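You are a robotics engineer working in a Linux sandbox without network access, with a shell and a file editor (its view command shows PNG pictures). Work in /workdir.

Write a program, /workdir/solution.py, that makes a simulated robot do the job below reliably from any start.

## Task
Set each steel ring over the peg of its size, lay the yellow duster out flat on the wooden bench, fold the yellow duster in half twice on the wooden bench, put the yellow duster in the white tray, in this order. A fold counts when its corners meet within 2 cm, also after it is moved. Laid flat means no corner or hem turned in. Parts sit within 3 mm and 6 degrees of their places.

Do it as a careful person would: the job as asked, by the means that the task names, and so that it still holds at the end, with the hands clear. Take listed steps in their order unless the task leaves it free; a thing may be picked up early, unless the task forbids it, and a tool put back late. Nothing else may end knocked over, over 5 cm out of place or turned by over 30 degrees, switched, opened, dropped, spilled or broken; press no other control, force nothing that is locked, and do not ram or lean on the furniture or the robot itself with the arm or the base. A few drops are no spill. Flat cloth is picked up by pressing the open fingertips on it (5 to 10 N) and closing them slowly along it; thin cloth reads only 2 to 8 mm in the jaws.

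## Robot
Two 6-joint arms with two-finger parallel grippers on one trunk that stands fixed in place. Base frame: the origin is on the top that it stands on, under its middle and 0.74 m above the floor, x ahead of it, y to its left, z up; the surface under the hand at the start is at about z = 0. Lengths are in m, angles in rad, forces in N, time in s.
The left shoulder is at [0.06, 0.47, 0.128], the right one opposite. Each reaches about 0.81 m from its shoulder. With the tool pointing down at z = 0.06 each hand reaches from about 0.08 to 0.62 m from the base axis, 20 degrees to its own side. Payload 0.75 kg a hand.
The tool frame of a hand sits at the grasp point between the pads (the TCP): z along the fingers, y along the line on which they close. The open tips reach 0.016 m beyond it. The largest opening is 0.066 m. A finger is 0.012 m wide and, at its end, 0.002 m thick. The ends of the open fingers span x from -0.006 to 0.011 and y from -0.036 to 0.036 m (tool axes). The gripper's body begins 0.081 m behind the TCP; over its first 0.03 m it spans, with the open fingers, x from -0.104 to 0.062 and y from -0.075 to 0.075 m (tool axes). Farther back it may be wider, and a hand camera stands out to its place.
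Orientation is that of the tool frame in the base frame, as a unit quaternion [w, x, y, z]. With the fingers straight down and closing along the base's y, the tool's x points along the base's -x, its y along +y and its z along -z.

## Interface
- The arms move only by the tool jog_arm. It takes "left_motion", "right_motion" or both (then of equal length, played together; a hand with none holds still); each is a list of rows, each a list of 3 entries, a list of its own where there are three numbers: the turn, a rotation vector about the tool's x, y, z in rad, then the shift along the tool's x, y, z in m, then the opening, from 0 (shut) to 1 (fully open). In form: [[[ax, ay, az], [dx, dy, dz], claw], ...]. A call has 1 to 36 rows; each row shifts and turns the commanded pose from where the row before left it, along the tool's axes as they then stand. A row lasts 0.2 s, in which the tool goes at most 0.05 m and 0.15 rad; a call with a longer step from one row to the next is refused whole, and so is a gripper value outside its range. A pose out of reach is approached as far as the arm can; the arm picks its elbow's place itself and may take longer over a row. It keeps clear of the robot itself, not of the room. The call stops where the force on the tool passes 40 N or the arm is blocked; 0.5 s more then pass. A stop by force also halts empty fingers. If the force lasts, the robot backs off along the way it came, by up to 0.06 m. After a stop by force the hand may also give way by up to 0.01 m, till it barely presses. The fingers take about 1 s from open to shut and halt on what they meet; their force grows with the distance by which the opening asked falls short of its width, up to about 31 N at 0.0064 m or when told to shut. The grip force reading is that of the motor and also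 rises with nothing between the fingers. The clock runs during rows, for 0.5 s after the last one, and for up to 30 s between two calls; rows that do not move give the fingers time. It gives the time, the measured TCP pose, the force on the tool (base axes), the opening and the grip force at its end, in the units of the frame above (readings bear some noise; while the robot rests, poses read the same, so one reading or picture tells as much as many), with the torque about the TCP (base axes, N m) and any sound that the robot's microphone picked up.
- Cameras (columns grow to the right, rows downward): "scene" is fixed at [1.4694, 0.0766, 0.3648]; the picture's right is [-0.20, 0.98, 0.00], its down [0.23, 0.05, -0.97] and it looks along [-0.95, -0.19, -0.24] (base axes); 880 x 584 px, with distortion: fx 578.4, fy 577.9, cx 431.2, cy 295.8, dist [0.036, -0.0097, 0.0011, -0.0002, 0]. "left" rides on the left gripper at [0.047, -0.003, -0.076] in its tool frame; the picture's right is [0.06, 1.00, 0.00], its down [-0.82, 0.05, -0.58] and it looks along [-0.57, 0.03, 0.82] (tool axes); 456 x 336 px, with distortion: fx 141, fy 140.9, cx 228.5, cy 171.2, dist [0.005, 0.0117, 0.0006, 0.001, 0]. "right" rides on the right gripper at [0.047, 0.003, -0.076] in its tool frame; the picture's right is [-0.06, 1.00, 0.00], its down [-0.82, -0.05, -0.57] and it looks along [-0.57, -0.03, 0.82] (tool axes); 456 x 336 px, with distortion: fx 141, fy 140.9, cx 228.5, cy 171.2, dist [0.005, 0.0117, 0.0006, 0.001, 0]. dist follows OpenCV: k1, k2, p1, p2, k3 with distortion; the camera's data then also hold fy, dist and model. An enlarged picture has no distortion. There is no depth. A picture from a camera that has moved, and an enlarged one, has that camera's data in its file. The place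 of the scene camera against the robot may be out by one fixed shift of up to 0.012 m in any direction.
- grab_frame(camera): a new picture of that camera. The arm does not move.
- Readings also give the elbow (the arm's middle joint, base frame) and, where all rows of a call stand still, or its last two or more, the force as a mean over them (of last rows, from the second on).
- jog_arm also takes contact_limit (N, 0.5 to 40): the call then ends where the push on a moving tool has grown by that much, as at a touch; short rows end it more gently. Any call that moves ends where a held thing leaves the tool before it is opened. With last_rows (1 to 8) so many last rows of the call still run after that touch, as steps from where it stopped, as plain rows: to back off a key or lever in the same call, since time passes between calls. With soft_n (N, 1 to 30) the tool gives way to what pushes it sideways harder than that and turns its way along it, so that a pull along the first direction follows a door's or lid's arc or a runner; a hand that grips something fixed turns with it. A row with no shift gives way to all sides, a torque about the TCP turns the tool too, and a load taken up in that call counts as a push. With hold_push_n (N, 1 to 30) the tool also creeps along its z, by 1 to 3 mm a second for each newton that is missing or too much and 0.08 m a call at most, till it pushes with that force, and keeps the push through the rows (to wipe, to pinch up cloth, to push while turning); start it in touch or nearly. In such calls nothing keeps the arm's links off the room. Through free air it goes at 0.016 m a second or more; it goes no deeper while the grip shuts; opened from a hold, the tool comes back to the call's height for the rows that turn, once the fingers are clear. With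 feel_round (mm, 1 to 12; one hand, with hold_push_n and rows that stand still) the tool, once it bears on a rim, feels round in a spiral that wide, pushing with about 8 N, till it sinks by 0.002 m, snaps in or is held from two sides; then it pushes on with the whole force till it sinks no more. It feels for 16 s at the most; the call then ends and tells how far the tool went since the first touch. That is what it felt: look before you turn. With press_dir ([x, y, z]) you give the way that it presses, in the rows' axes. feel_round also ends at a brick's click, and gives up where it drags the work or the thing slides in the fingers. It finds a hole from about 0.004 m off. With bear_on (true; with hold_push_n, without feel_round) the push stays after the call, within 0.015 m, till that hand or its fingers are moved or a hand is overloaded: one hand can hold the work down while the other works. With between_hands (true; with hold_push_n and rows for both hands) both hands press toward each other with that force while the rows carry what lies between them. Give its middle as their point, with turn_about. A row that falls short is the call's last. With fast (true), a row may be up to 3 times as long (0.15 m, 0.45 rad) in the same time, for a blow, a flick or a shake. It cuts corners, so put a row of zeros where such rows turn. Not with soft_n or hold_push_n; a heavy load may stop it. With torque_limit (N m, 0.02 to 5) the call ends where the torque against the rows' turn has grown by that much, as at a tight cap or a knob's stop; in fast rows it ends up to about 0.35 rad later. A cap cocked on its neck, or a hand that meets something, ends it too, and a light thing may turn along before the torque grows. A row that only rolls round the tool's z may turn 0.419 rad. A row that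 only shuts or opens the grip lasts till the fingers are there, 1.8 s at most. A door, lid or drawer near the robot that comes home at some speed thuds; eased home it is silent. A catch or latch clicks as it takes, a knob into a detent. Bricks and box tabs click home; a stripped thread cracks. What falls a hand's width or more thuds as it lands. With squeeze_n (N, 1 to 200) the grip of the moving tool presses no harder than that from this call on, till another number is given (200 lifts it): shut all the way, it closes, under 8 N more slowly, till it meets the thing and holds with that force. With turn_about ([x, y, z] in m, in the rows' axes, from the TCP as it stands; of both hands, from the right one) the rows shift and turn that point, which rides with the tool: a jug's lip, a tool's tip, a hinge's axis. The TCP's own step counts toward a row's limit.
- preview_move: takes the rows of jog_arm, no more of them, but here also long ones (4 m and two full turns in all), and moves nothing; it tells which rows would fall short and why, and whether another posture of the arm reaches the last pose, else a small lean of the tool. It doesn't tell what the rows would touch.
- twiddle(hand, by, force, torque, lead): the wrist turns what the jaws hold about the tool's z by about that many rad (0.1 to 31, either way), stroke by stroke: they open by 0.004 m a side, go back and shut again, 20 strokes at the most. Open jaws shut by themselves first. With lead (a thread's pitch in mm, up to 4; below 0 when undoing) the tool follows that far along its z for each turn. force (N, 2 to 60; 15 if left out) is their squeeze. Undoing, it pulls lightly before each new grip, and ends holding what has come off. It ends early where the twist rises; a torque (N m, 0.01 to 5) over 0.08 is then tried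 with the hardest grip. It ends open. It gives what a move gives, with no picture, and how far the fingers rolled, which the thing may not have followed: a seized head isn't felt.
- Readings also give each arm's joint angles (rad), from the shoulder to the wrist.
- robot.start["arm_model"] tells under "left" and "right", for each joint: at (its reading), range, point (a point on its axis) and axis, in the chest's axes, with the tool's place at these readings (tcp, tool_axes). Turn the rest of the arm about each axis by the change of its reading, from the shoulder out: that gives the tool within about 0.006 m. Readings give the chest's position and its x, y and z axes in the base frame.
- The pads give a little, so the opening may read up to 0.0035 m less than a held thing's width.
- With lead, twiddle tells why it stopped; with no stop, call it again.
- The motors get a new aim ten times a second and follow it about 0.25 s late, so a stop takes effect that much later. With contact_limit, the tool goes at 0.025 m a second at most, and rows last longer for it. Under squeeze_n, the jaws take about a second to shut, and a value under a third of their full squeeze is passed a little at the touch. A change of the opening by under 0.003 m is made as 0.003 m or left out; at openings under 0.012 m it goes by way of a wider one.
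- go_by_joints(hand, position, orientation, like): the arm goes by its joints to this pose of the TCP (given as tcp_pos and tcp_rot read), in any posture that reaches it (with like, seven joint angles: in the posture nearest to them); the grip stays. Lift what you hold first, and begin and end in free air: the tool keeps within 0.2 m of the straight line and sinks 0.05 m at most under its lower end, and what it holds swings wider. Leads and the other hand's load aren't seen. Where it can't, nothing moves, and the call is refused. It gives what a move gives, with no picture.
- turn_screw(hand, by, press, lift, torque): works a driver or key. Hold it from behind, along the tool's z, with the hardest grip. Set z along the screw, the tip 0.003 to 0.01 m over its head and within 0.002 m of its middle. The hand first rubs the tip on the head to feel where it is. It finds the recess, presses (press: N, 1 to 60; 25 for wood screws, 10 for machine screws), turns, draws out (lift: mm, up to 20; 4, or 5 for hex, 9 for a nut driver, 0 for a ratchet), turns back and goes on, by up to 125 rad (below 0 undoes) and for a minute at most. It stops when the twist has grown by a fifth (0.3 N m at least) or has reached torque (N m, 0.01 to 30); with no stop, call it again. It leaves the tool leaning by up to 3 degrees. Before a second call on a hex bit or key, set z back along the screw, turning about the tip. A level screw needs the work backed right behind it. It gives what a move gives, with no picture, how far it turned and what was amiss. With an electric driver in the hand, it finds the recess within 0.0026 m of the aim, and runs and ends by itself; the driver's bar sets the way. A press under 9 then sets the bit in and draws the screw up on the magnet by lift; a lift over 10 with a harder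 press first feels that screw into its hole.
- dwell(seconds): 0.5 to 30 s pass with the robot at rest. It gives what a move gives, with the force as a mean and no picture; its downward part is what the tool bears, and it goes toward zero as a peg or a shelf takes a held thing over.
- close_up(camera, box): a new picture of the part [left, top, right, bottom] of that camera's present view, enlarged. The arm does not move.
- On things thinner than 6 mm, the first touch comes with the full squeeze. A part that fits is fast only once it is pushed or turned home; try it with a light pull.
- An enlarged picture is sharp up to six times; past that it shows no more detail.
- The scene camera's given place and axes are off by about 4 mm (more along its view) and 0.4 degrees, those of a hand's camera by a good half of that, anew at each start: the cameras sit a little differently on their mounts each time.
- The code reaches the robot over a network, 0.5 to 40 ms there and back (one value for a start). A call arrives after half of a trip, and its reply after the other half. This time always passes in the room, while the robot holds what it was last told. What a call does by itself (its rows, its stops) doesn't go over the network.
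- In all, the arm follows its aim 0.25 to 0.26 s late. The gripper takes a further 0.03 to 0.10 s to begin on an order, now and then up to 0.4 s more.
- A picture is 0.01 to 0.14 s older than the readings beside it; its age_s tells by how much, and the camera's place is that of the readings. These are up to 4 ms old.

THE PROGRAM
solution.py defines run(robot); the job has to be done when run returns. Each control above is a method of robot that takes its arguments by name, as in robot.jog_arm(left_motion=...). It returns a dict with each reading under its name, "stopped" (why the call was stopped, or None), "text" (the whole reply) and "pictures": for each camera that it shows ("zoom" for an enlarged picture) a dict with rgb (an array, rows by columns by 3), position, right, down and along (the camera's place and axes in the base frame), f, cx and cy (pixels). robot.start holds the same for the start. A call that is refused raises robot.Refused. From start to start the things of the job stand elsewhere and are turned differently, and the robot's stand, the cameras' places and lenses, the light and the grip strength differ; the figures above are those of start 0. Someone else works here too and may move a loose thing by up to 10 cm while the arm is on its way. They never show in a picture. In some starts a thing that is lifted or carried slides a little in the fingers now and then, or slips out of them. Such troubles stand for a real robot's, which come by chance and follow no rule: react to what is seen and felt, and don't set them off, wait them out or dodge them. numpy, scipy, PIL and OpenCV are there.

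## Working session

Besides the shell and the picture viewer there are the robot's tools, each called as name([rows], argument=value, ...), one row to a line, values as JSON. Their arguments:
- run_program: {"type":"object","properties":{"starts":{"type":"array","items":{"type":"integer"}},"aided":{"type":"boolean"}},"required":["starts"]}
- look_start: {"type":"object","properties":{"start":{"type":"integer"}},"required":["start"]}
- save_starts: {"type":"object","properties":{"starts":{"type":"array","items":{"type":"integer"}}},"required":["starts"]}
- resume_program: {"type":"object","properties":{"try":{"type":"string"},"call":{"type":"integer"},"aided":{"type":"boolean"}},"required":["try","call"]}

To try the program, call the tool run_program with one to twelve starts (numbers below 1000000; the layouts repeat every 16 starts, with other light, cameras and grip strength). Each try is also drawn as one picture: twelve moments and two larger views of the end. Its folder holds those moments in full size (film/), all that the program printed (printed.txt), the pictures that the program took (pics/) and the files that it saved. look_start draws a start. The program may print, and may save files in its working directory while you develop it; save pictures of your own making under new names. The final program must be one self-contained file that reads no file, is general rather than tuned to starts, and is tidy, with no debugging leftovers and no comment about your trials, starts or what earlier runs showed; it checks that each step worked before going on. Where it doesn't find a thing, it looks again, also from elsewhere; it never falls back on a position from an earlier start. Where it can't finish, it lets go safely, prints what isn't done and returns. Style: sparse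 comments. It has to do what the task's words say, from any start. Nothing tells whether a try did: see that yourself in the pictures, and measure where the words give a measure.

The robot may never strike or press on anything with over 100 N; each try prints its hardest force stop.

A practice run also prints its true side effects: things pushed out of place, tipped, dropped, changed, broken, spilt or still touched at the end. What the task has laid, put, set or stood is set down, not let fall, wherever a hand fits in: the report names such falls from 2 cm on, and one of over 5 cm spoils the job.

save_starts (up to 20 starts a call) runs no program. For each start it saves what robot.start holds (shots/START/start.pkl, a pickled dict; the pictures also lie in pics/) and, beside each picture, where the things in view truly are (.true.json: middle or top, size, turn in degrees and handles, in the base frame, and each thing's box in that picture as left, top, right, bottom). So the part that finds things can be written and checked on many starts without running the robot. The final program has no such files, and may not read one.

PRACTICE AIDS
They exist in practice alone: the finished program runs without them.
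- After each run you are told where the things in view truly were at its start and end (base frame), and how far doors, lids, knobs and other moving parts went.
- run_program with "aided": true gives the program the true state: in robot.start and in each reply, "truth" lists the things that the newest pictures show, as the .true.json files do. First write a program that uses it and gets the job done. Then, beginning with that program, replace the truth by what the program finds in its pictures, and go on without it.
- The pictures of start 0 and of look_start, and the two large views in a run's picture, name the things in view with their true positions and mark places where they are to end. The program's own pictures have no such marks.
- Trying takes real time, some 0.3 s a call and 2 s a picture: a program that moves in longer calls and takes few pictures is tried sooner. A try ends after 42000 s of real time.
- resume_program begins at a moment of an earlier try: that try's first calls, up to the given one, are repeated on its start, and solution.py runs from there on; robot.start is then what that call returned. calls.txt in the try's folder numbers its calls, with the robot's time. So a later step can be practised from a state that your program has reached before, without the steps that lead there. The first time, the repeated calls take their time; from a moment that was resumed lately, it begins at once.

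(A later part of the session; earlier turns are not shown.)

```bash
cd /workdir && cat src/cloth.py
```

```text
NEAR = 0.15
AHEAD, LEFT = level(0.0), level(np.pi / 2)
LOOKOUTS = ((0.3, 0.1), (0.55, 0.1), (0.5, 0.35), (0.4, -0.15))
# The least opening at which the jaws hold so many layers.
HOLDS = {1: 0.0008, 2: 0.0021, 4: 0.003}


def across(hand, corner, forward):
    """The yaw that closes the jaws along a corner's middle line and points most nearly forward."""
    yaws = heading(corner.inward) + np.array([0.5, -0.5]) * np.pi
    return max(yaws, key=lambda yaw: level(yaw) @ forward - 9 * (abs(wrap(yaw - hand.bearing(corner.tip))) > 2.6))


def tips_at(hand, point, yaw, tilt=0.0, roll=0.0, loose=True):
    """A pose with the lower edge of the fingertips at the point."""
    pose = hand.pose(np.array(point), yaw, tilt, (0.0, 0.0, TIP), 0.006, roll, loose)
    return moved(pose, -axes_of(pose)[:, 0] * np.clip(0.025 * pose[4], -0.005, 0.005))


def over(hand, corner, forward, depth, z=0.0, lean=0.0):
    """A pose with the fingertips that far inside a corner, the outer one lower by the lean, tilted by forward's z."""
    yaw = across(hand, corner, forward)
    roll = lean * np.sign(level(yaw + np.pi / 2) @ corner.inward)
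    return tips_at(hand, at(corner.tip + depth * corner.inward, z), yaw, forward[2], roll, loose=z > 0)


def strain(hand, corner, forward):
    """How far the tool has to tilt to pinch a corner."""
    with suppress(Trouble):
        if norm((corner.tip - hand.shoulder)[:2]) > 0.21:
            return abs(over(hand, corner, forward, 0.01)[4])
    return np.pi


class Duster:
    """Lays the duster flat, folds it twice and puts it in the tray."""

    def __init__(self, body, lane):
        self.body, self.lane = body, lane
        self.spot = np.array([0.46, lane, 0.0])
        self.floor = {hand: 0.001 for hand in body.hands}
        self.depth = {}
        self.folds = 0
        self.smoothed = 0
        self.failures = 0
        self.hung_by = None
        self.tray = None
        self.done = False

    def run(self):
        for _ in range(50):
            try:
                self.step(self.overview())
                self.failures = 0
            except Trouble as trouble:
                self.failures += 1
                pass  # PRINT
                log('TROUBLE', trouble)  # dev
                self.let_go()
            if self.done:
                return

    def step(self, sheet):
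        frame, corners = sheet.frame(), sheet.four()
        size, flaws = sides(frame), np.array([corner.flaw for corner in corners])
        dev_sheet(self, sheet)  # dev
        if sheet.area > 0.9 and size.min() > 0.27:
            self.folds = 0
            curled = (flaws > V['curl'][0]) | [True, False, False, True] if not self.smoothed else flaws > V['curl'][1]
            if curled.any() and self.smoothed < 2 and sheet.area > 0.93:
                self.smoothed += 1
                for index in (3, 2, 0, 1):
                    if curled[index]:
                        self.iron(frame[index])
            elif sheet.area > V['area'] and sides(corners).min() > V['side'] and flaws.max() < V['flaw']:
                self.first_fold(corners)
            else:
                self.spread(sheet)
        elif self.folds == 1 and size[0] < 0.19 and size[1] < 0.33 and sheet.area > 0.42:
            if self.smoothed:
                self.second_fold(corners)
            else:
                self.flatten(frame[1], frame[2], V['flat1'])
        elif self.folds == 2 and size.max() < 0.2 and sheet.area > 0.2:
            if not self.smoothed:
                self.flatten(frame[2], frame[3], (0.5,))
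            elif self.in_tray(sheet.outline, 0.005).all():
                self.done = True
            else:
                self.stow(corners)
        else:
            self.spread(sheet)

    def look(self, spot, distance):
        hand = self.body.left
        pose = hand.pose(spot, -np.pi / 2, 0.0, eye(distance, 0.13), loose=True)
        self.bring(hand, pose, 0.1, grip=JAW, hold=1)
        return self.body.picture(hand, spot, 0.75 / distance)

    def bring(self, hand, pose, height, **options):
        """Travels with one hand; the other gets out of the way unless it holds the duster."""
        if self.body.other(hand).grip:
            self.body.alone(hand, pose, height, **options)
        else:
            self.body.travel({hand: pose}, height, **options)

    def overview(self):
        DEV['tag'] = f'over{self.folds}'  # dev
        for spot in (self.spot, *(at(place, 0.0) for place in LOOKOUTS)):
            with suppress(Trouble):
                for distance in ((0.5, 0.44, 0.32)[self.folds], 0.5, 0.53):
                    sheet = Sheet(self.look(spot, distance), spot, 0.3, 0.002 + 0.002 * self.folds)
                    spot = self.spot = sheet.middle
                    if sheet.whole:
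                        break
                return sheet
        raise Trouble("the duster is not to be seen")

    def follow(self, legs, **options):
        """Moves the hands that hold the duster along a list of {hand: pose}."""
        if not self.body.move({hand: [leg[hand] for leg in legs] for hand in legs[0]}, **options):
            raise Trouble("the duster slipped or an arm was held up")

    def let_go(self):
        """Clears the empty hands away, lowers what the others hold and opens them."""
        body = self.body
        holding = [hand for hand in body.hands if hand.grip < 0.1]
        middle = np.mean([hand.tips for hand in holding or body.hands], 0)
        if holding and middle[2] > 0.075:
            with suppress(Trouble):
                for hand in set(body.hands) - set(holding):
                    body.travel({hand: hand.rest})
            shift = at(np.clip(middle[:2] - [0.7 * middle[2], 0], [0.2, self.lane - 0.1], [0.42, self.lane + 0.15]) - middle[:2], 0.0)
            with suppress(Trouble):
                self.follow([{hand: tips_at(hand, at(hand.tips + shift, 0.04), *hand.aim[3:5]) for hand in holding}])
            self.spot = at(middle + shift, 0.0) + 0.08 * AHEAD
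        with suppress(Trouble):
            if holding:
                body.move({hand: hand.aim for hand in holding}, grip=0.03)
            for hand in body.hands:
                body.rise(hand, 0.08)
            if body.right.aim[1] > -0.3:
                body.travel({body.right: body.right.rest}, grip=JAW)

    def take(self, corners, forward, opening=0.033, layers=1, aside=0.0):
        """Looks closely at {hand: corner} and pinches each, or the place that far along its edge."""
        body, seen, places = self.body, dict(corners), {}
        for attempt in range(3):
            looks = {}
            for hand, corner in corners.items():
                place = corner.beside(forward[hand], aside)
                centre = (place.tip + corner.tip) / 2 + 0.015 * place.inward
                looks[hand] = centre, hand.pose(centre, across(hand, place, forward[hand]), spot=eye(0.19 + aside, 0.17 + aside), loose=True)
            body.travel({hand: pose for hand, (centre, pose) in looks.items()}, grip=JAW, hold=1)
            for hand, corner in corners.items():
                DEV['tag'] = f"take {DEV['step']}"  # dev
                sheet = Sheet(body.picture(hand, looks[hand][0], 2.0), corner.beside(forward[hand], aside).tip, 0.12, 0.0015 * layers)
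                close = sheet.near(corner.tip, 0.045)
                if close is None:
                    raise Trouble("a corner of the duster is not where it was")
                dev_tip(hand, corner, close)  # dev
                seen[hand] = Corner(close.tip, corner.edges if self.folds or forward[hand][2] else close.edges)
                places[hand] = sheet.beside(seen[hand], forward[hand], aside)
                log('   place', (places[hand].tip - seen[hand].beside(forward[hand], aside).tip) * 1000, np.degrees(heading(places[hand].inward)).round())  # dev
            step = 0.0013 if layers == 1 else 0.0005 * layers + V['step'] + (0.0, -0.0006, 0.0007)[attempt]
            self.pinch({hand: places[hand] for hand in corners}, forward, opening, layers, step, 6.5 + 1.5 * attempt)
            corners = {hand: seen[hand] for hand in corners if hand.width < HOLDS[layers]}
            if not corners or (attempt == 2 and layers > 1 and body.left.width > HOLDS[layers // 2]):
                return seen
            if layers > 1:
                self.set_down(places, forward, 0.001 * layers)
            opening += 0.004
        body.move({hand: hand.aim for hand in corners}, grip=0.03)
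        raise Trouble("the duster cannot be pinched there")

    def press(self, poses, opening, layers, push):
        """Sets the open fingertips down at {hand: pose} until they push that hard."""
        body = self.body
        body.ease({hand: moved(pose, (0.008 + 0.003 * layers) * UP) for hand, pose in poses.items()}, 0.003, grip=opening)
        body.move({hand: moved(hand.aim, (pose[2] + 0.001 * layers + self.floor[hand] - hand.now[2]) * UP)
                   for hand, pose in poses.items()}, speed=0.04)
        for _ in range(6):
            light = [hand for hand in poses if hand.force[2] < push]
            if light:
                body.move({hand: moved(hand.aim, -(push + 2.0 - max(2.0, hand.force[2])) / 2700 * UP) for hand in light})
        DEV['info'] = {hand: f'off {((hand.now - pose)[:3] * 1000).round(1)} roll {(hand.now - pose)[5] * 1000:.0f}/{pose[5] * 1000:.0f} tilt {pose[4]:.2f} F {hand.force[2]}' for hand, pose in poses.items()}  # dev

    def stroke(self, paths, openings):
        """Works the jaws slowly while the hands, from where they press, move as {hand: poses} do."""
        tracks = {hand: [(hand.aim + pose - path[0], opening / JAW) for pose, opening in zip(path, openings)]
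                  for hand, path in paths.items()}
        if not self.body.play({hand: track[1:] + 2 * track[-1:] for hand, track in tracks.items()}):
            self.body.move({hand: hand.aim for hand in paths}, grip=openings[-1])

    def pinch(self, corners, forward, opening, layers, step, push):
        """Pins the duster with one finger, pushes its edge up with the other, which stands a step lower, and lifts."""
        gap = 0.004 + 0.0005 * (layers - 1)
        openings = np.linspace(opening, 0.0, int(opening / 0.006) + 2)
        paths = {hand: [over(hand, corner, forward[hand], opening - gap - width / 2, lean=step / max(width, 0.028)) for width in openings]
                 for hand, corner in corners.items()}
        self.press({hand: path[0] for hand, path in paths.items()}, opening, layers, push)
        for hand, path in paths.items():
            self.depth[hand] = 0.65 * opening
            if layers == 1:
                self.floor[hand] = np.clip(hand.now[2] - path[0][2] - 0.0003, self.floor[hand] - 0.006, self.floor[hand] + 0.002)
        self.stroke(paths, openings)
        self.body.move({hand: [moved(hand.aim, 0.016 * UP + 0.004 * corner.inward), moved(hand.aim, 0.05 * UP + 0.025 * corner.inward)]
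                        for hand, corner in corners.items()}, speed=0.1)
        for hand in paths: dev_pinch(self.body, hand, opening, f'step {step * 1000:.1f} ' + DEV['info'][hand])  # dev

    def gather(self, hand, point, yaw, opening):
        """Pinches up what lies under the open fingers."""
        pose = tips_at(hand, point, yaw, loose=False)
        self.body.alone(hand, moved(pose, 0.06 * UP), 0.1)
        self.press({hand: pose}, opening, 4, 8.0)
        self.stroke({hand: [pose] * 11}, np.linspace(opening, 0.0, 11))
        self.body.shift(hand, 0.06 * UP, speed=0.08)
        dev_pinch(self.body, hand, opening, DEV['info'][hand])  # dev
        if hand.width < HOLDS[1]:
            raise Trouble("the duster cannot be pinched there")

    def set_down(self, corners, forward, z, wipe=0.0):
        """Brings what the hands hold low over {hand: corner} and leaves it there."""
        body, lift = self.body, V['lift']
        poses = {hand: over(hand, corner, forward[hand], self.depth[hand] + 0.55 * lift, z + lift + self.floor[hand])
                 for hand, corner in corners.items()}
        self.follow([{hand: moved(pose, 0.012 * UP) for hand, pose in poses.items()}], speed=0.12)
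        self.follow([{hand: moved(pose, (hand.aim - hand.now)[:3]) for hand, pose in poses.items()}], speed=0.08)
        dev_down(body, poses)  # dev
        body.move({hand: hand.aim for hand in poses}, grip=0.017 + max(hand.width for hand in poses))
        body.move({hand: [moved(hand.aim, rise * UP - share * wipe * corner.inward) for share, rise in ((1, 0.004), (1.3, 0.05))]
                   for hand, corner in corners.items()}, speed=0.08)

    def iron(self, corner):
        """Pins the duster with one finger and skims the other out over a corner."""
        DEV['step'] = 'iron'  # dev
        hand = min(self.body.hands, key=lambda hand: strain(hand, corner, level(hand.bearing(corner.tip))) - 0.1 * hand.sign)
        openings = np.linspace(0.012, JAW, 8)
        path = [over(hand, corner, level(hand.bearing(corner.tip)), V['pin'] - width / 2, lean=-V['skim']) for width in openings]
        self.bring(hand, moved(path[0], 0.04 * UP), 0.07, grip=openings[0])
        self.press({hand: path[0]}, openings[0], 1, 5.0)
        self.stroke({hand: path}, openings)
        log('IRON', hand.side, (corner.tip[:2] * 1000).round(), DEV['info'][hand], hand.force)  # dev
        self.body.shift(hand, 0.05 * UP, speed=0.1)

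    def flatten(self, first, last, shares):
        """Presses the fold between two corners flat."""
        DEV['step'] = 'flatten'  # dev
        hand, along = self.body.left, unit(last.tip - first.tip)
        self.smoothed += 1
        for share in shares:
            inward = np.cross(UP, along)
            place = Corner(first.tip + share * (last.tip - first.tip) + V['inset'] * inward, [along, along])
            pose = over(hand, place, level(hand.bearing(place.tip)), 0.0)
            self.bring(hand, moved(pose, 0.04 * UP), 0.05, grip=JAW)
            self.press({hand: pose}, JAW, 4, 8.0)
            log('FLATTEN', (place.tip[:2] * 1000).round(), DEV['info'][hand])  # dev
            self.body.shift(hand, 0.035 * UP, speed=0.1)

    def spread(self, sheet):
        left, right = self.body.hands
        folded, self.folds, self.smoothed = self.folds, 0, 0
        pairs = []
        for ours, theirs in permutations(sheet.corners, 2):
            hem, length = unit(ours.tip - theirs.tip), norm(ours.tip - theirs.tip)
            facing = min((theirs.edges @ hem).max(), (ours.edges @ -hem).max())
            if 0.24 < length < 0.31 and hem[1] > -0.1 and facing > 0.9 and max(ours.flaw, theirs.flaw) < 4.2:
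                cost = ours.flaw + theirs.flaw + 100 * max(0.0, SIDE - 0.005 - length) + 2 * (1 - hem[1]) - 1.5 * (ours.tip + theirs.tip)[0]
                if max(strain(left, ours, -hem), strain(right, theirs, hem)) < 0.6:
                    pairs.append((cost, ours, theirs, hem))
        if pairs and self.failures < 2 and not folded:
            _, ours, theirs, hem = min(pairs, key=lambda pair: pair[0])
            DEV['step'] = 'pair'  # dev
            seen = self.take({left: ours, right: theirs}, {left: -hem, right: hem})
            self.lay_out(norm(seen[left].tip - seen[right].tip))
            return
        hung_by, self.hung_by = self.hung_by, None
        toward = level(left.bearing(sheet.middle))
        corners = [corner for corner in sheet.corners if strain(left, corner, toward) < 0.5 and corner.flaw < 9]
        if not corners or folded or self.failures % 3 == 2 or self.in_tray(sheet.outline, 0.03).any():
            self.shake_out(sheet)
            return

        def cost(corner):
            reach = max(0.0, norm(corner.tip - left.shoulder) - 0.42)
            return corner.flaw + 30 * reach - (15 * norm(corner.tip - sheet.middle) if hung_by is None else 70 * norm(corner.tip - hung_by))

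        corner = min(corners, key=cost)
        DEV['step'] = 'first'  # dev
        aside = corner.flaw < 4 and sheet.area > 0.36 and not self.failures
        self.take({left: corner}, {left: toward}, *((0.042, 1, 0.05) if aside else (0.036, 1)))
        self.trail(left)
        self.open_up()

    def shake_out(self, sheet):
        """Hangs the duster up by its middle, so that a corner comes to show."""
        point = sheet.deepest()
        hand = self.body.left if norm((point - self.body.left.shoulder)[:2]) < 0.62 else self.body.right
        DEV['step'] = 'middle'  # dev
        self.gather(hand, point, hand.bearing(point), 0.055)
        if self.in_tray(sheet.outline, 0.03).any():
            self.follow([{hand: tips_at(hand, at(point, 0.33), hand.aim[3])}])
        self.trail(hand)
        self.let_go()

    def open_up(self):
        """Takes the corner that trails from the left hand, then its neighbour, and lays the duster out."""
        body, (left, right) = self.body, self.body.hands
        DEV['step'], DEV['tag'] = 'trail', 'trail'  # dev
        spot = at(left.tips, 0.0) - 0.32 * LEFT
        body.travel({right: right.pose(spot, np.pi / 2, 0.0, eye(0.33, 0.1), loose=True)}, grip=JAW)
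        sheet = Sheet(body.picture(right, spot, 1.8), spot, 0.24)
        dev_cloth('trail')  # dev
        corner = min(sheet.corners, key=lambda corner: corner.flaw - 70 * norm(corner.tip - left.tips), default=None)
        if corner is None or norm(corner.tip - left.tips) < 0.27 or strain(right, corner, level(0.5)) > 0.6:
            log('SHORT')  # dev
            self.let_go()
            return
        corner = self.take({right: corner}, {right: level(0.5)})[right]
        self.hung_by = None
        width = min(0.375, norm(corner.tip - left.tips) - 0.012)
        yaw = np.clip(right.aim[3], -0.3, 0.8)
        self.drape(width, min(0.26, SIDE ** 2 / (width + 0.03) - 0.011), {left: (-1.2, -1.57), right: (yaw, yaw)})
        body.move({left: left.aim}, grip=0.03)

        DEV['step'], DEV['tag'] = 'apex', 'apex'  # dev
        spot = self.spot = np.array([0.3, self.lane, 0.0])
        sheet = Sheet(self.look(spot, 0.42), spot, 0.25)
        dev_cloth('apex')  # dev
        held = at(right.tips, 0.0)
        corners = [corner for corner in sheet.corners if 0.19 < norm(corner.tip - held) < 0.3 and corner.tip[0] > NEAR + 0.09]
        corner = min(corners, key=lambda corner: corner.flaw - 30 * corner.tip[0], default=None)
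        if corner is None:
            raise Trouble("no second corner shows")
        corner = self.take({left: corner}, {left: unit(held - corner.tip)})[left]
        self.lay_out(norm(corner.tip - held) + 0.018)

    def trail(self, hand):
        """Lets the duster hang from one hand and draws it out on the bench, so that a corner trails."""
        yaw = -hand.sign * np.pi / 2
        start = hand.tips
        path = [((start[0] + 0.27) / 2, start[1], 0.2, 0.3), (0.27, -0.12 * hand.sign, 0.43, 0.9), (0.26, -0.13 * hand.sign, 0.4, 0.9),
                (0.25, 0.02 * hand.sign, 0.34, 0.7), (0.25, 0.2 * hand.sign, 0.19, 0.5), (0.25, 0.38 * hand.sign, 0.04, 0.4)]
        if hand is self.body.right:
            path = path[:3] + [(0.25, 0.0, 0.2, 0.5), (0.25, -0.1, 0.04, 0.3)]
        self.follow([{hand: tips_at(hand, point[:3], yaw, point[3])} for point in path], speed=0.2)
        self.hung_by = at(hand.tips, 0.0)
        self.spot = self.hung_by - 0.13 * hand.sign * LEFT

    def drape(self, width, length, yaws):
        """Hangs the duster between the hands and draws it down on the bench toward the robot."""
        def both(x, z, share, tilt):
            return {hand: tips_at(hand, (x, self.lane + hand.sign * width / 2, z), np.interp(share, (0, 1), yaws[hand]),
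                                  tilt * abs(np.sin(yaws[hand][0]))) for hand in yaws}

        knee = NEAR + length - 0.047
        middle = np.mean([hand.tips[0] for hand in yaws])
        self.follow([both((middle + 0.35) / 2, 0.16, 0, 0.3), both(knee + 0.03, length + 0.06, 0, 0.7),
                     both(knee + 0.17, length + 0.055, 0, 0.9)], hold=1)
        dev_hang(self.body)  # dev
        self.follow([both(knee + 0.18, length + 0.024, 0, 0.9), both(knee, length - 0.037, 0.15, 0.7),
                     both((knee + NEAR) / 2 + 0.01, length / 2, 0.55, 0.4), both(NEAR + 0.025, 0.035, 1, 0.1)], speed=0.15)

    def lay_out(self, hem):
        """Lays the duster out from two corners that were seen that far apart."""
        left, right = self.body.hands
        inset = sum(self.depth.values()) / np.sqrt(2)
        width = min(SIDE - 0.002, hem + 0.055) - inset
        self.drape(width, SIDE - 0.007, {left: (-1.15, -2.3), right: (1.15, 2.3)})
        corners = {hand: Corner((NEAR, self.lane + hand.sign * (width + inset) / 2), [AHEAD, -hand.sign * LEFT]) for hand in (left, right)}
        self.set_down(corners, {left: -LEFT, right: LEFT}, 0.0, V['wipe0'])
        self.spot = np.array([NEAR + SIDE / 2, self.lane, 0.0])
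        DEV['lays'] += 1; V.update(dict(area=0.92, side=0.26, flaw=5.5) if DEV['lays'] >= 3 else {})  # dev

    def first_fold(self, corners):
        left, right = self.body.hands
        hem, apart = unit(corners[2].tip - corners[1].tip), V['apart'] * UP
        DEV['step'] = 'fold1'  # dev
        self.fold({left: corners[2], right: corners[1]}, {left: corners[3], right: corners[0]},
                  {left: apart - hem, right: apart + hem}, 0.033, V['aside'])
        self.spot = np.average([corner.tip for corner in corners], 0, [3, 1, 1, 3])

    def second_fold(self, corners):
        hand = self.body.left
        DEV['step'] = 'fold2'  # dev
        self.fold({hand: corners[3]}, {hand: corners[0]}, {hand: unit(corners[2].tip - corners[3].tip)}, V['second'], V['aside2'])
        self.spot = np.average([corner.tip for corner in corners], 0, [3, 3, 1, 1])

    def fold(self, corners, targets, forward, opening, aside):
        """Takes the hem beside {hand: corner} over to that beside {hand: target}, which it keeps in sight."""
        layers = 2 ** self.folds
        self.take(corners, forward, opening, layers, aside)
        starts = {hand: (hand.tips, hand.aim[3]) for hand in corners}
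        ends = {hand: target.beside(forward[hand], aside) for hand, target in targets.items()}

        def arc(share, z):
            poses = {}
            for hand, (start, yaw) in starts.items():
                point = start + (ends[hand].tip + self.depth[hand] * ends[hand].inward - start) * share
                poses[hand] = tips_at(hand, at(point, z), yaw + wrap(across(hand, ends[hand], forward[hand]) - yaw) * share, forward[hand][2])
            return poses

        for legs, reach in ((((0.2, 0.112), (0.43, 0.135), (0.64, 0.115)), 0.04), (((0.82, 0.075), (0.92, 0.052)), 0.012)):
            self.follow([arc(*leg) for leg in legs], speed=0.14, hold=1)
            for hand, target in targets.items():
                DEV['tag'] = f"mid {DEV['step']}"  # dev
                with suppress(Trouble):
                    view = self.body.picture(hand, (target.tip + ends[hand].tip) / 2, 1.8)
                    sheet = Sheet(view, ends[hand].tip, 0.12, 0.0015 * layers)
                    seen = sheet.near(target.tip, reach)
                    dev_tip(hand, target, seen)  # dev
                    if seen and seen.flaw < 6 and seen.inward @ target.inward > 0.8:
                        targets[hand] = Corner(seen.tip, target.edges)
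                        ends[hand] = sheet.beside(targets[hand], forward[hand], aside)
                        log('   end', (ends[hand].tip - targets[hand].beside(forward[hand], aside).tip) * 1000, np.degrees(heading(ends[hand].inward)).round())  # dev
        self.set_down(ends, forward, 0.002 * layers, V['wipe1'] if layers == 1 else V['wipe2'])
        self.folds, self.smoothed = self.folds + 1, 0

    def in_tray(self, points, margin):
        if self.tray is None:
            return np.zeros(len(points), bool)
        return abs((points - self.tray[:3]) @ turn(self.tray[3] * UP)).max(1) < TRAY + margin

    def see_tray(self):
        DEV['tag'] = 'tray'  # dev
        for place in ((0.55, self.lane + 0.25), (0.45, 0.42), (0.55, 0.1)):
            spot = at(place, 0.0)
            self.tray = find_tray(self.look(spot, 0.42), spot, 0.3)
            if self.tray is not None:
                return
        raise Trouble("the tray is not to be seen")

    def stow(self, corners):
        """Tows the packet by the side where its folds nest along the bench and over the tray's rim."""
        hand, forward = self.body.left, unit(corners[2].tip - corners[3].tip)
        self.see_tray()
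        DEV['step'] = 'stow'  # dev
        self.take({hand: corners[3]}, {hand: forward}, V['stow'], 4, SIDE / 4)
        way = level(self.tray[3] + np.pi / 2 * np.round((hand.bearing(self.tray) - self.tray[3]) / (np.pi / 2)))
        path = [hand.tips] + [at(self.tray[:3] + run * way, z + self.floor[hand])
                              for run, z in ((-0.33, 0.035), (-0.22, 0.04), (-0.15, 0.065), (-0.08, 0.065), (0.035, 0.04))]
        tail, legs = at(hand.tips, 0.0) - 0.08 * np.cross(UP, forward), []
        for first, last in zip(path, path[1:]):
            for point in np.linspace(first, last, int(norm(last - first) / 0.02) + 2)[1:]:
                tail = at(point, 0.0) + 0.08 * unit(tail - at(point, 0.0))
                legs.append({hand: tips_at(hand, point, heading(point - tail) - np.pi / 2)})
        self.follow(legs, speed=0.11)
        self.set_down({hand: Corner(self.tray[:3] + (SIDE / 4 + 0.008) * way, [-way, -way])}, {hand: np.cross(way, UP)}, 0.012, V['wipe2'])
        self.spot = self.tray[:3]
```

```bash
cd /workdir && cat src/sheet.py && cat src/dev.py && cat exp/m1.py && cat build.sh
```

```text
SIDE = 0.289
TRAY = 0.11
RIM = 0.022
BLUR = 1.3


def angle_between(a, b):
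    """The turn about z that takes a to b, from 0 to a full turn."""
    return np.arctan2(np.cross(a, b)[..., 2], (a * b).sum(-1)) % (2 * np.pi)


def swept(outline):
    return np.cross(outline, np.roll(outline, -1, 0))[:, 2].sum() / 2


def colours(view, centre, half):
    """Places round a point with their yellowness, warmth and light as against the bench's wood."""
    places, logs, valid = view.plan(centre, half)
    hue, red = yellowness(logs), logs[..., 0] - logs[..., 1]
    wood = valid & (red > 0.08) & (abs(hue) < 0.22)
    measures = np.stack([hue, logs[..., 0] - logs[..., 2], logs.mean(2)])
    usual = np.median(measures[:, wood], 1) if wood.sum() > 200 else np.array([0.0, 0.6, 4.8])
    shown = view.inside(view.project(places))
    yellow = shown & (hue - usual[0] > 0.18) & (red > -0.08) & (logs.max(2) > np.where(valid, 3.9, 4.5))
    plain = shown & (measures[1] - usual[1] > -0.15) & (measures[2] - usual[2] > -0.35)
    return (places, valid | yellow | plain, yellow, *(measures - usual[:, None, None]))


class Corner:
    """A place on the duster's outline: its tip, the two edges that leave it, and how unlike a bare corner it is."""

    def __init__(self, tip, edges, flaw=0.0):
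        self.tip, self.edges, self.flaw = at(tip, 0.0), np.array(edges), flaw
        self.inward = unit(self.edges.sum(0))

    def beside(self, way, distance):
        """The place that far along the edge which runs most nearly that way."""
        along = self.edges[(self.edges @ way).argmax()]
        inward = unit(self.inward - along * (self.inward @ along))
        return Corner(self.tip + along * distance, [inward, inward], self.flaw) if distance else self


class Sheet:
    """The duster as one picture shows it from above."""

    def __init__(self, view, centre, half, z=0.002):
        self.places, valid, yellow, hue, warmth, light = colours(view, at(centre, z), half)
        self.cloth = cv2.morphologyEx(yellow.astype(np.uint8), cv2.MORPH_OPEN, np.ones((3, 3)))
        contours = cv2.findContours(self.cloth, cv2.RETR_EXTERNAL, cv2.CHAIN_APPROX_NONE)[0]
        contour = max(contours, key=cv2.contourArea, default=None)
        if contour is None or cv2.contourArea(contour) * GRID ** 2 < 0.0008:
            raise Trouble("the duster is not to be seen")
        points = gaussian_filter1d(self.places[contour[::-1, 0, 1], contour[::-1, 0, 0]] * [1, 1, 0], 1, axis=0, mode="wrap")
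        points = np.r_[points, points[:1]]
        run = np.r_[0, np.cumsum(norm(np.diff(points, axis=0)))]
        outline = np.stack([np.interp(np.arange(0, run[-1], 0.001), run, column) for column in points.T], 1)
        outline = outline[::int(np.sign(swept(outline)))]
        inward = np.cross(UP, unit(np.roll(outline, -4, 0) - np.roll(outline, 4, 0)))
        self.outline = outline + inward * (BLUR * view.pixel(centre) - GRID / 2)
        self.area = swept(self.outline) / SIDE ** 2
        self.middle = (outline.min(0) + outline.max(0)) / 2
        self.hidden = cv2.dilate(np.pad(~valid[1:-1, 1:-1], 1, constant_values=True).astype(np.uint8), np.ones((7, 7)))
        self.whole = self.value(self.hidden, self.outline).mean() < 0.02
        self.foreign = valid & ((hue < -0.3) | (warmth < -0.33)) & ~yellow
        smooth = cv2.GaussianBlur(light, (0, 0), 1.0)
        self.rough = np.hypot(*np.gradient(smooth)) * cv2.erode(self.cloth, np.ones((7, 7)))
        fine, coarse = (angle_between(*(np.roll(self.outline, way * span, 0) - self.outline for way in (-1, 1))) for span in (20, 40))
        sharp = -1.5 * fine - coarse
        found = (sharp == maximum_filter(sharp, 51, mode="wrap")) & ((fine < 2.25) | (coarse < 2.35))
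        self.corners = [self.corner(index) for index in np.flatnonzero(found & (self.value(self.hidden, self.outline) == 0))]

    def value(self, image, points):
        cells = np.clip(np.round((points - self.places[0, 0]) / GRID).astype(int), 0, len(image) - 1)
        return image[cells[..., 0], cells[..., 1]]

    def corner(self, index):
        tip = self.outline[index]
        sides = [self.outline[(index + way * np.arange(6, 36)) % len(self.outline)] for way in (1, -1)]
        edges = np.array([unit(side[-10:].mean(0) - side[:10].mean(0)) for side in sides])
        crook = max(np.ptp(np.cross(side, edge)[:, 2]) for side, edge in zip(sides, edges))
        meeting = np.linalg.lstsq(np.cross(UP, edges)[:, :2], [np.cross(UP, edge) @ side.mean(0) for side, edge in zip(sides, edges)], rcond=0.1)[0]
        blunt = norm(meeting - tip[:2])
        corner = Corner(meeting if blunt < 0.005 else tip, edges)
        inside = tip + np.mgrid[0.004:0.03:0.002, 0.004:0.03:0.002].T @ edges
        outside = tip - 0.011 * corner.inward + np.r_[0.004 * ROUND, 0.009 * ROUND]
        corner.parts = np.array([abs(angle_between(*edges) - np.pi / 2) / 0.3, crook / 0.004, min(2.0, max(0.0, blunt - 0.003) / 0.004),
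                                 min(3.0, np.percentile(self.value(self.rough, inside), 95) / 0.03),
                                 4 * min(1.0, 4 * self.value(self.foreign, outside).mean()), 6 * self.value(self.cloth, outside).mean()])
        corner.flaw = corner.parts.sum()
        return corner

    def deepest(self):
        """The place farthest inside the outline."""
        return at(self.places.reshape(-1, 3)[cv2.distanceTransform(self.cloth, cv2.DIST_L2, 5).argmax()], 0.0)

    def near(self, point, reach):
        """The best corner within reach of the point, if there is one."""
        close = [corner for corner in self.corners if norm(corner.tip - point) < reach]
        return min(close, key=lambda corner: corner.flaw + 4 * norm(corner.tip - point) / reach, default=None)

    def beside(self, corner, way, distance):
        """The place on the outline that far from a corner, along the edge which runs most nearly that way."""
        place = corner.beside(way, distance)
        along = np.cross(UP, place.inward)
        depths, runs = (self.outline - place.tip) @ place.inward, (self.outline - place.tip) @ along
        near = (abs(runs) < distance - 0.012) & (abs(depths) < 0.02) & (self.value(self.hidden, self.outline) == 0)
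        close = near & (abs(runs) < 0.008)
        if close.sum() < 8:
            return place
        inward = unit(place.inward - np.clip(np.polyfit(runs[near], depths[near], 1)[0], -0.15, 0.15) * along)
        return Corner(place.tip + depths[close].min() * place.inward, [inward, inward], corner.flaw)

    def frame(self):
        """The corners of the rectangle round it: near right, far right, far left, near left."""
        box = np.c_[cv2.boxPoints(cv2.minAreaRect(self.outline[:, :2].astype(np.float32))), np.zeros(4)]
        box = box[np.argsort([heading(point - box.mean(0)) for point in box])]
        return [Corner(box[i], unit(box[[i - 3, i - 1]] - box[i]), 9.0) for i in range(4)]

    def four(self):
        """Its own corners in the frame's order, with the frame's edges."""
        found = [self.near(corner.tip, 0.035) or corner for corner in self.frame()]
        return [Corner(own.tip, corner.edges, own.flaw) for own, corner in zip(found, self.frame())]


def sides(corners):
    """Lengths of the right, far, left and near side."""
    tips = np.array([corner.tip for corner in corners])
    return norm(np.roll(tips, -1, 0) - tips)


def find_tray(view, centre, half):
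    """[x, y, z, yaw] of the white square with the tray's size that stands out best from the wood."""
    places, valid, yellow, hue, warmth, light = colours(view, at(centre, RIM), half)
    white = (valid & (warmth < -0.28) & (light > -0.15))[::3, ::3].astype(np.float32)
    wood = (valid & ~yellow & (warmth > -0.2))[::3, ::3].astype(np.float32)
    offsets = np.mgrid[-42:43, -42:43].transpose(1, 2, 0) * 3 * GRID
    trials = []
    for yaw in np.radians(np.arange(-45, 45, 5)):
        out = abs(offsets @ turn(yaw * UP)[:2, :2]).max(-1) - TRAY
        inner, outer = (out < 0) & (out > -0.03), (out > 0.003) & (out < 0.018)
        score = sum(cv2.filter2D(image, -1, (mask / mask.sum()).astype(np.float32), borderType=cv2.BORDER_CONSTANT)
                    for image, mask in ((white - wood, inner), (0.5 * wood - white, outer)))
        trials.append((score.max(), yaw, places[::3, ::3].reshape(-1, 3)[score.argmax()]))
    score, yaw, place = max(trials, key=lambda trial: trial[0])
    log('   tray', round(float(score), 2), place, round(np.degrees(yaw)))  # dev
    return np.r_[at(place, 0.0), yaw] if score > 0.75 else None
import os, time, pickle, traceback
_LOG = open('log.txt', 'w', buffering=1)
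_T0 = time.time()
DEV = {'truth': None, 'pics': 0, 't': 0, 'tag': '', 'n': 0}
START = int(os.getcwd().split('start')[-1].split('_')[0])
NAMES = {'eight': 8, 'twelve': 12, 'sixteen': 16, 'twenty': 20, 'twenty-four': 24, 'thirty': 30}
def log(*a):
    with np.printoptions(precision=4, suppress=True, linewidth=220):
        print(*a, file=_LOG)
def dev_note(body, r, rows=None, options=None):
    dev_merge(r); dt = r['time'] - DEV['t']; DEV['t'] = r['time']; DEV['n'] += 1
    DEV['read'] = {k: v for k, v in r.items() if k not in ('pictures', 'truth', 'text')}
    if time.time() - _T0 > DEV.get('limit', 1e9): raise SystemExit
    extra = [l[:200] for l in r['text'].split('\n') if not l.startswith(('left_', 'right_', 'chest', 'time', 'left joints allow', 'right joints allow', 'stops so far', 'truth'))]
    s = f"  [{time.time()-_T0:.0f}s t={r['time']:.1f} #{DEV['n']}]"
    for h in body.hands:
        if rows is None or h.side + '_motion' in rows:
            a = h.aim; e = (h.now - a) * 1000
            s += f" {h.side[0].upper()} {np.round(a,3).tolist()} e {np.round(e[:3],1).tolist()}{np.round(e[3:]).astype(int).tolist()} F {h.force.tolist()} w {h.width*1000:.1f}"
    log(s, *extra)
    with open('moves.pkl', 'ab') as f:
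        pickle.dump(dict(r={k: v for k, v in r.items() if k not in ('pictures', 'truth')}, sent={h.side: h.sent for h in body.hands}, rows=rows, options=options), f)
def dev_truth(name):
    T = [t for t in (DEV['truth'] or []) if name in t['name']]
    return T[0] if T else None
def dev_ring(bore):
    T = [t for t in (DEV['truth'] or []) if 'setting ring' in t['name'] and NAMES[t['name'].split()[0]] == bore]
    return T[0] if T else None
def dev_peg(bore):
    T = dev_truth('ring stand')
    return None if T is None else at(T['centre'], PEG_TOP) + [PEG_PLACE[bore] - 0.12, 0, 0]
def dev_cloth(tag=''):
    T = dev_truth('yellow duster')
    if T is None: return None
    c = np.array(T['own_corners'])
    log('DUSTER', tag, 'open', T['lies_open'], 'top', T['top_z'], 'own', T['own_corners'], 'sides', np.linalg.norm(c-np.roll(c,-1,0),axis=1).round(3), 'diag', np.linalg.norm(c[:2]-c[2:],axis=1).round(3))
    return T
def dev_pic(reply, name, box, body):
    p = list(reply['pictures'].values())[0]
    dev_merge(reply); DEV['n'] += 1
    e = dict(cam=name, box=box, tag=DEV['tag'], pic=dict(p, rgb=None), truth=reply.get('truth'), t=DEV['t'], n=DEV['pics'],
             read=DEV.get('read'), png=cv2.imencode('.png', p['rgb'])[1].tobytes())
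    if name != 'scene': e['errors'] = getattr(body, name).errors.copy()
    with open('log.pkl', 'ab') as f: pickle.dump(e, f)
    log('  pic', DEV['pics'], name, DEV['tag']); DEV['pics'] += 1
def dev_merge(r):
    DEV['truth'] = list({t['name']: t for t in (DEV['truth'] or []) + (r.get('truth') or [])}.values())
def dev_marks(R):
    log('MARKS stand', R.stand.place if R.stand else None, {b: (((m.place[:3] - dev_ring(b)['centre'] - [0, 0, .007]) * 1000).round().tolist() if dev_ring(b) else m.place[:3].round(3).tolist()) for b, m in R.loose.items()})
    for h in R.body.hands: log('   errors', h.side, (h.errors * 1000).round(1))
def dev_grasp(hand, ring, pose):
    T = dev_ring(ring.bore)
    log('GRASP', hand.side, ring.bore, ring.middle, 'tilt', round(np.degrees(ring.tilt)), 'swing', round(np.degrees(pose[3] - hand.bearing(pose))), 'tool', round(np.degrees(pose[4])), *([] if not T else ['err', ((ring.middle - T['centre']) * 1000).round(1), T['tilt']]))
def dev_held(hand, held, ring, peg):
    T = dev_ring(ring.bore); P = dev_peg(ring.bore); seen = Held(hand, ring)
    log('HELD', ring.bore, 'score', round(ring.score, 2), 'was', (held.middle * 1000).round(1), round(np.degrees(held.tilt), 1), 'seen', (seen.middle * 1000).round(1), round(np.degrees(seen.tilt), 1), 'lean', np.degrees(ring.lean).round(1),
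        *([] if not T or P is None else ['relerr', ((ring.middle - peg - T['centre'] + P) * 1000).round(1), 'ringz', round((ring.middle[2] - T['centre'][2]) * 1000, 1), 'tilt', T['tilt']]))
def dev_over(R, hand, held, peg):
    T = dev_ring(held.bore); P = dev_peg(held.bore)
    if T and P is not None: log('OVER', held.bore, ((T['centre'] - P) * 1000).round(1), T['tilt'])
def dev_placed(view, ring, peg):
    T = dev_ring(ring.bore); P = dev_peg(ring.bore)
    log('PLACED', ring.bore, 'score', round(ring.score, 2), 'off', ((view.ground(view.project(ring.top), SEAT + THICK) - peg) * 1000).round(1)[:2], 'z', round(ring.top[2] * 1000, 1), 'tilt', round(np.degrees(ring.tilt), 1), *([] if not T or P is None else ['true', ((T['centre'] - P) * 1000).round(1), T['tilt']]))
def dev_scene(body, P, zoom, tag):
    ref = body.robot.start['pictures']['scene']; q = (np.array(P) - ref['position']) @ np.array([ref['right'], ref['down'], ref['along']]).T
    size = np.array(ref['rgb'].shape[1::-1]); c = np.clip(ref['f'] * q[:2] / q[2] + [ref['cx'], ref['cy']] - size / zoom / 2, 0, size - size / zoom)
    box = np.r_[c, c + size / zoom].astype(int).tolist(); DEV['tag'] = tag
    dev_pic(body.robot.close_up(camera='scene', box=box), 'scene', box, body)
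DEV.update(step='', lays=0)
V = {}
def dev_cloth(tag=''):
    T = dev_truth('yellow duster')
    if T is None: return None
    c = np.array(T['own_corners'])
    log('DUSTER', tag, 'open', T['lies_open'], 'top', T['top_z'], 'own', (c * 1000).round().astype(int).tolist(), 'sides', (np.linalg.norm(c-np.roll(c,-1,0),axis=1) * 1000).round().astype(int), 'diag', (np.linalg.norm(c[:2]-c[2:],axis=1) * 1000).round().astype(int))
    return T
def dev_sheet(D, sheet):
    c = sheet.four()
    log('SHEET', f"t={DEV['t']:.0f} folds", D.folds, 'sm', D.smoothed, 'area %.3f' % sheet.area, sheet.whole, 'box', (sides(sheet.frame())[:2] * 1000).round(), 'sides', (sides(c) * 1000).round(), 'flaws', [round(float(k.flaw), 1) for k in c], 'all', [(int(k.tip[0] * 1000), int(k.tip[1] * 1000), round(float(k.flaw), 1)) for k in sheet.corners])
    dev_cloth('sheet')
    if D.folds or sheet.area > 0.9:
        for k in ((0, 1, 2, 3), (0, 3), (0, 1, 2, 3) if D.in_tray(sheet.outline, 0.03).any() else (0,))[D.folds]:
            DEV['tag'] = f'zoom{D.folds} {k}'; D.body.picture(D.body.left, c[k].tip + 0.015 * c[k].inward, 6.0)
        dev_scene(D.body, sheet.middle, 2.6 + D.folds, f'state{D.folds}')
def dev_tip(hand, guess, seen):
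    log('TIP', DEV['tag'], hand.side, (guess.tip[:2] * 1000).round(), *([None] if seen is None else ['moved', ((seen.tip - guess.tip)[:2] * 1000).round(), 'in', round(np.degrees(heading(seen.inward))), 'flaw', round(seen.flaw, 1), seen.parts.round(1)]))
def dev_pinch(body, hand, opening, info):
    DEV['tag'] = 'up ' + DEV['step']; body.picture(hand, hand.tips - 0.03 * UP, 2.2)
    log('PINCH', DEV['step'], hand.side, round(opening * 1000), info, 'w', round(hand.width * 1000, 1), 'OK' if hand.width > 0.0008 else 'FAIL')
    T = dev_truth('yellow duster')
    if T: log('   corners from tips', ((np.array(T['own_corners']) - hand.tips) * 1000).round().astype(int).tolist())
def dev_down(body, poses):
    for h, p in poses.items(): log('DOWN', DEV['step'], h.side, ((h.now - p)[:3] * 1000).round(1), h.force, 'w', round(h.width * 1000, 1))
    dev_scene(body, np.mean([h.tips for h in poses], 0) + [0.05, 0, 0], 3, 'down ' + DEV['step']); dev_cloth('down ' + DEV['step'])
def dev_hang(body):
    tag = DEV['tag']; dev_scene(body, np.mean([h.tips for h in body.hands if h.grip < 0.1], 0) - 0.13 * UP, 2.2, 'hang ' + DEV['step']); dev_cloth('hang ' + DEV['step']); DEV['tag'] = tag


ORDER = [69, 70, 72, 73, 74, 75, 77, 79, 64, 67, 76, 78]
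def variant(i):
    V.update(area=0.955, side=0.274, flaw=4.2, curl=(2.8, 3.4), pin=0.068, skim=(0.035, 0.02, 0.06)[i % 3], lift=0.01, wipe0=(0.0, 0.0, 0.0, 0.02)[(i + i // 4) % 4],
             aside=(0.04, 0.052)[i % 2], apart=(0.14, 0.26)[i % 2], wipe1=(0.0, 0.018)[i // 2 % 2], flat1=(0.5, 0.15, 0.85), inset=0.008,
             step=(0.0007, 0.0002)[i // 3 % 2], second=(0.04, 0.046)[i // 6 % 2], aside2=0.068, wipe2=(0.0, 0.018)[i // 4 % 2], stow=0.046)
    DEV['lays'] = 0; log('V', V)
def run(robot):
    body = Body(robot); DEV['truth'] = robot.start.get('truth'); DEV['limit'] = 120 * 60; i = ORDER.index(START) if START in ORDER else 0
    rings = Rings(body)
    try:
        try: rings.run()
        except Exception: log(traceback.format_exc()); print(traceback.format_exc()[-150:])
        log('SEATED', rings.seated, DEV['t'], 'OFF', None if dev_peg(30) is None or rings.stand is None else rings.stand.place[:3] - dev_peg(30))
        duster = Duster(body, rings.stand.place[1] + 0.385 if rings.stand else 0.085)
        for cycle in range(4):
            variant(i + 7 * cycle); duster.done = False
            if cycle: duster.spread(duster.overview())
            duster.run(); log('DONE', duster.done, DEV['t'])
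            if time.time() - _T0 > 95 * 60 or DEV.get('once'): break
    except SystemExit: pass
    except Exception: log(traceback.format_exc()); print(traceback.format_exc()[-150:])
#!/bin/sh
# build.sh MAIN
cd /workdir && cat src/core.py src/dev.py src/see.py src/sheet.py src/rings.py src/cloth.py $1 > solution.py
```

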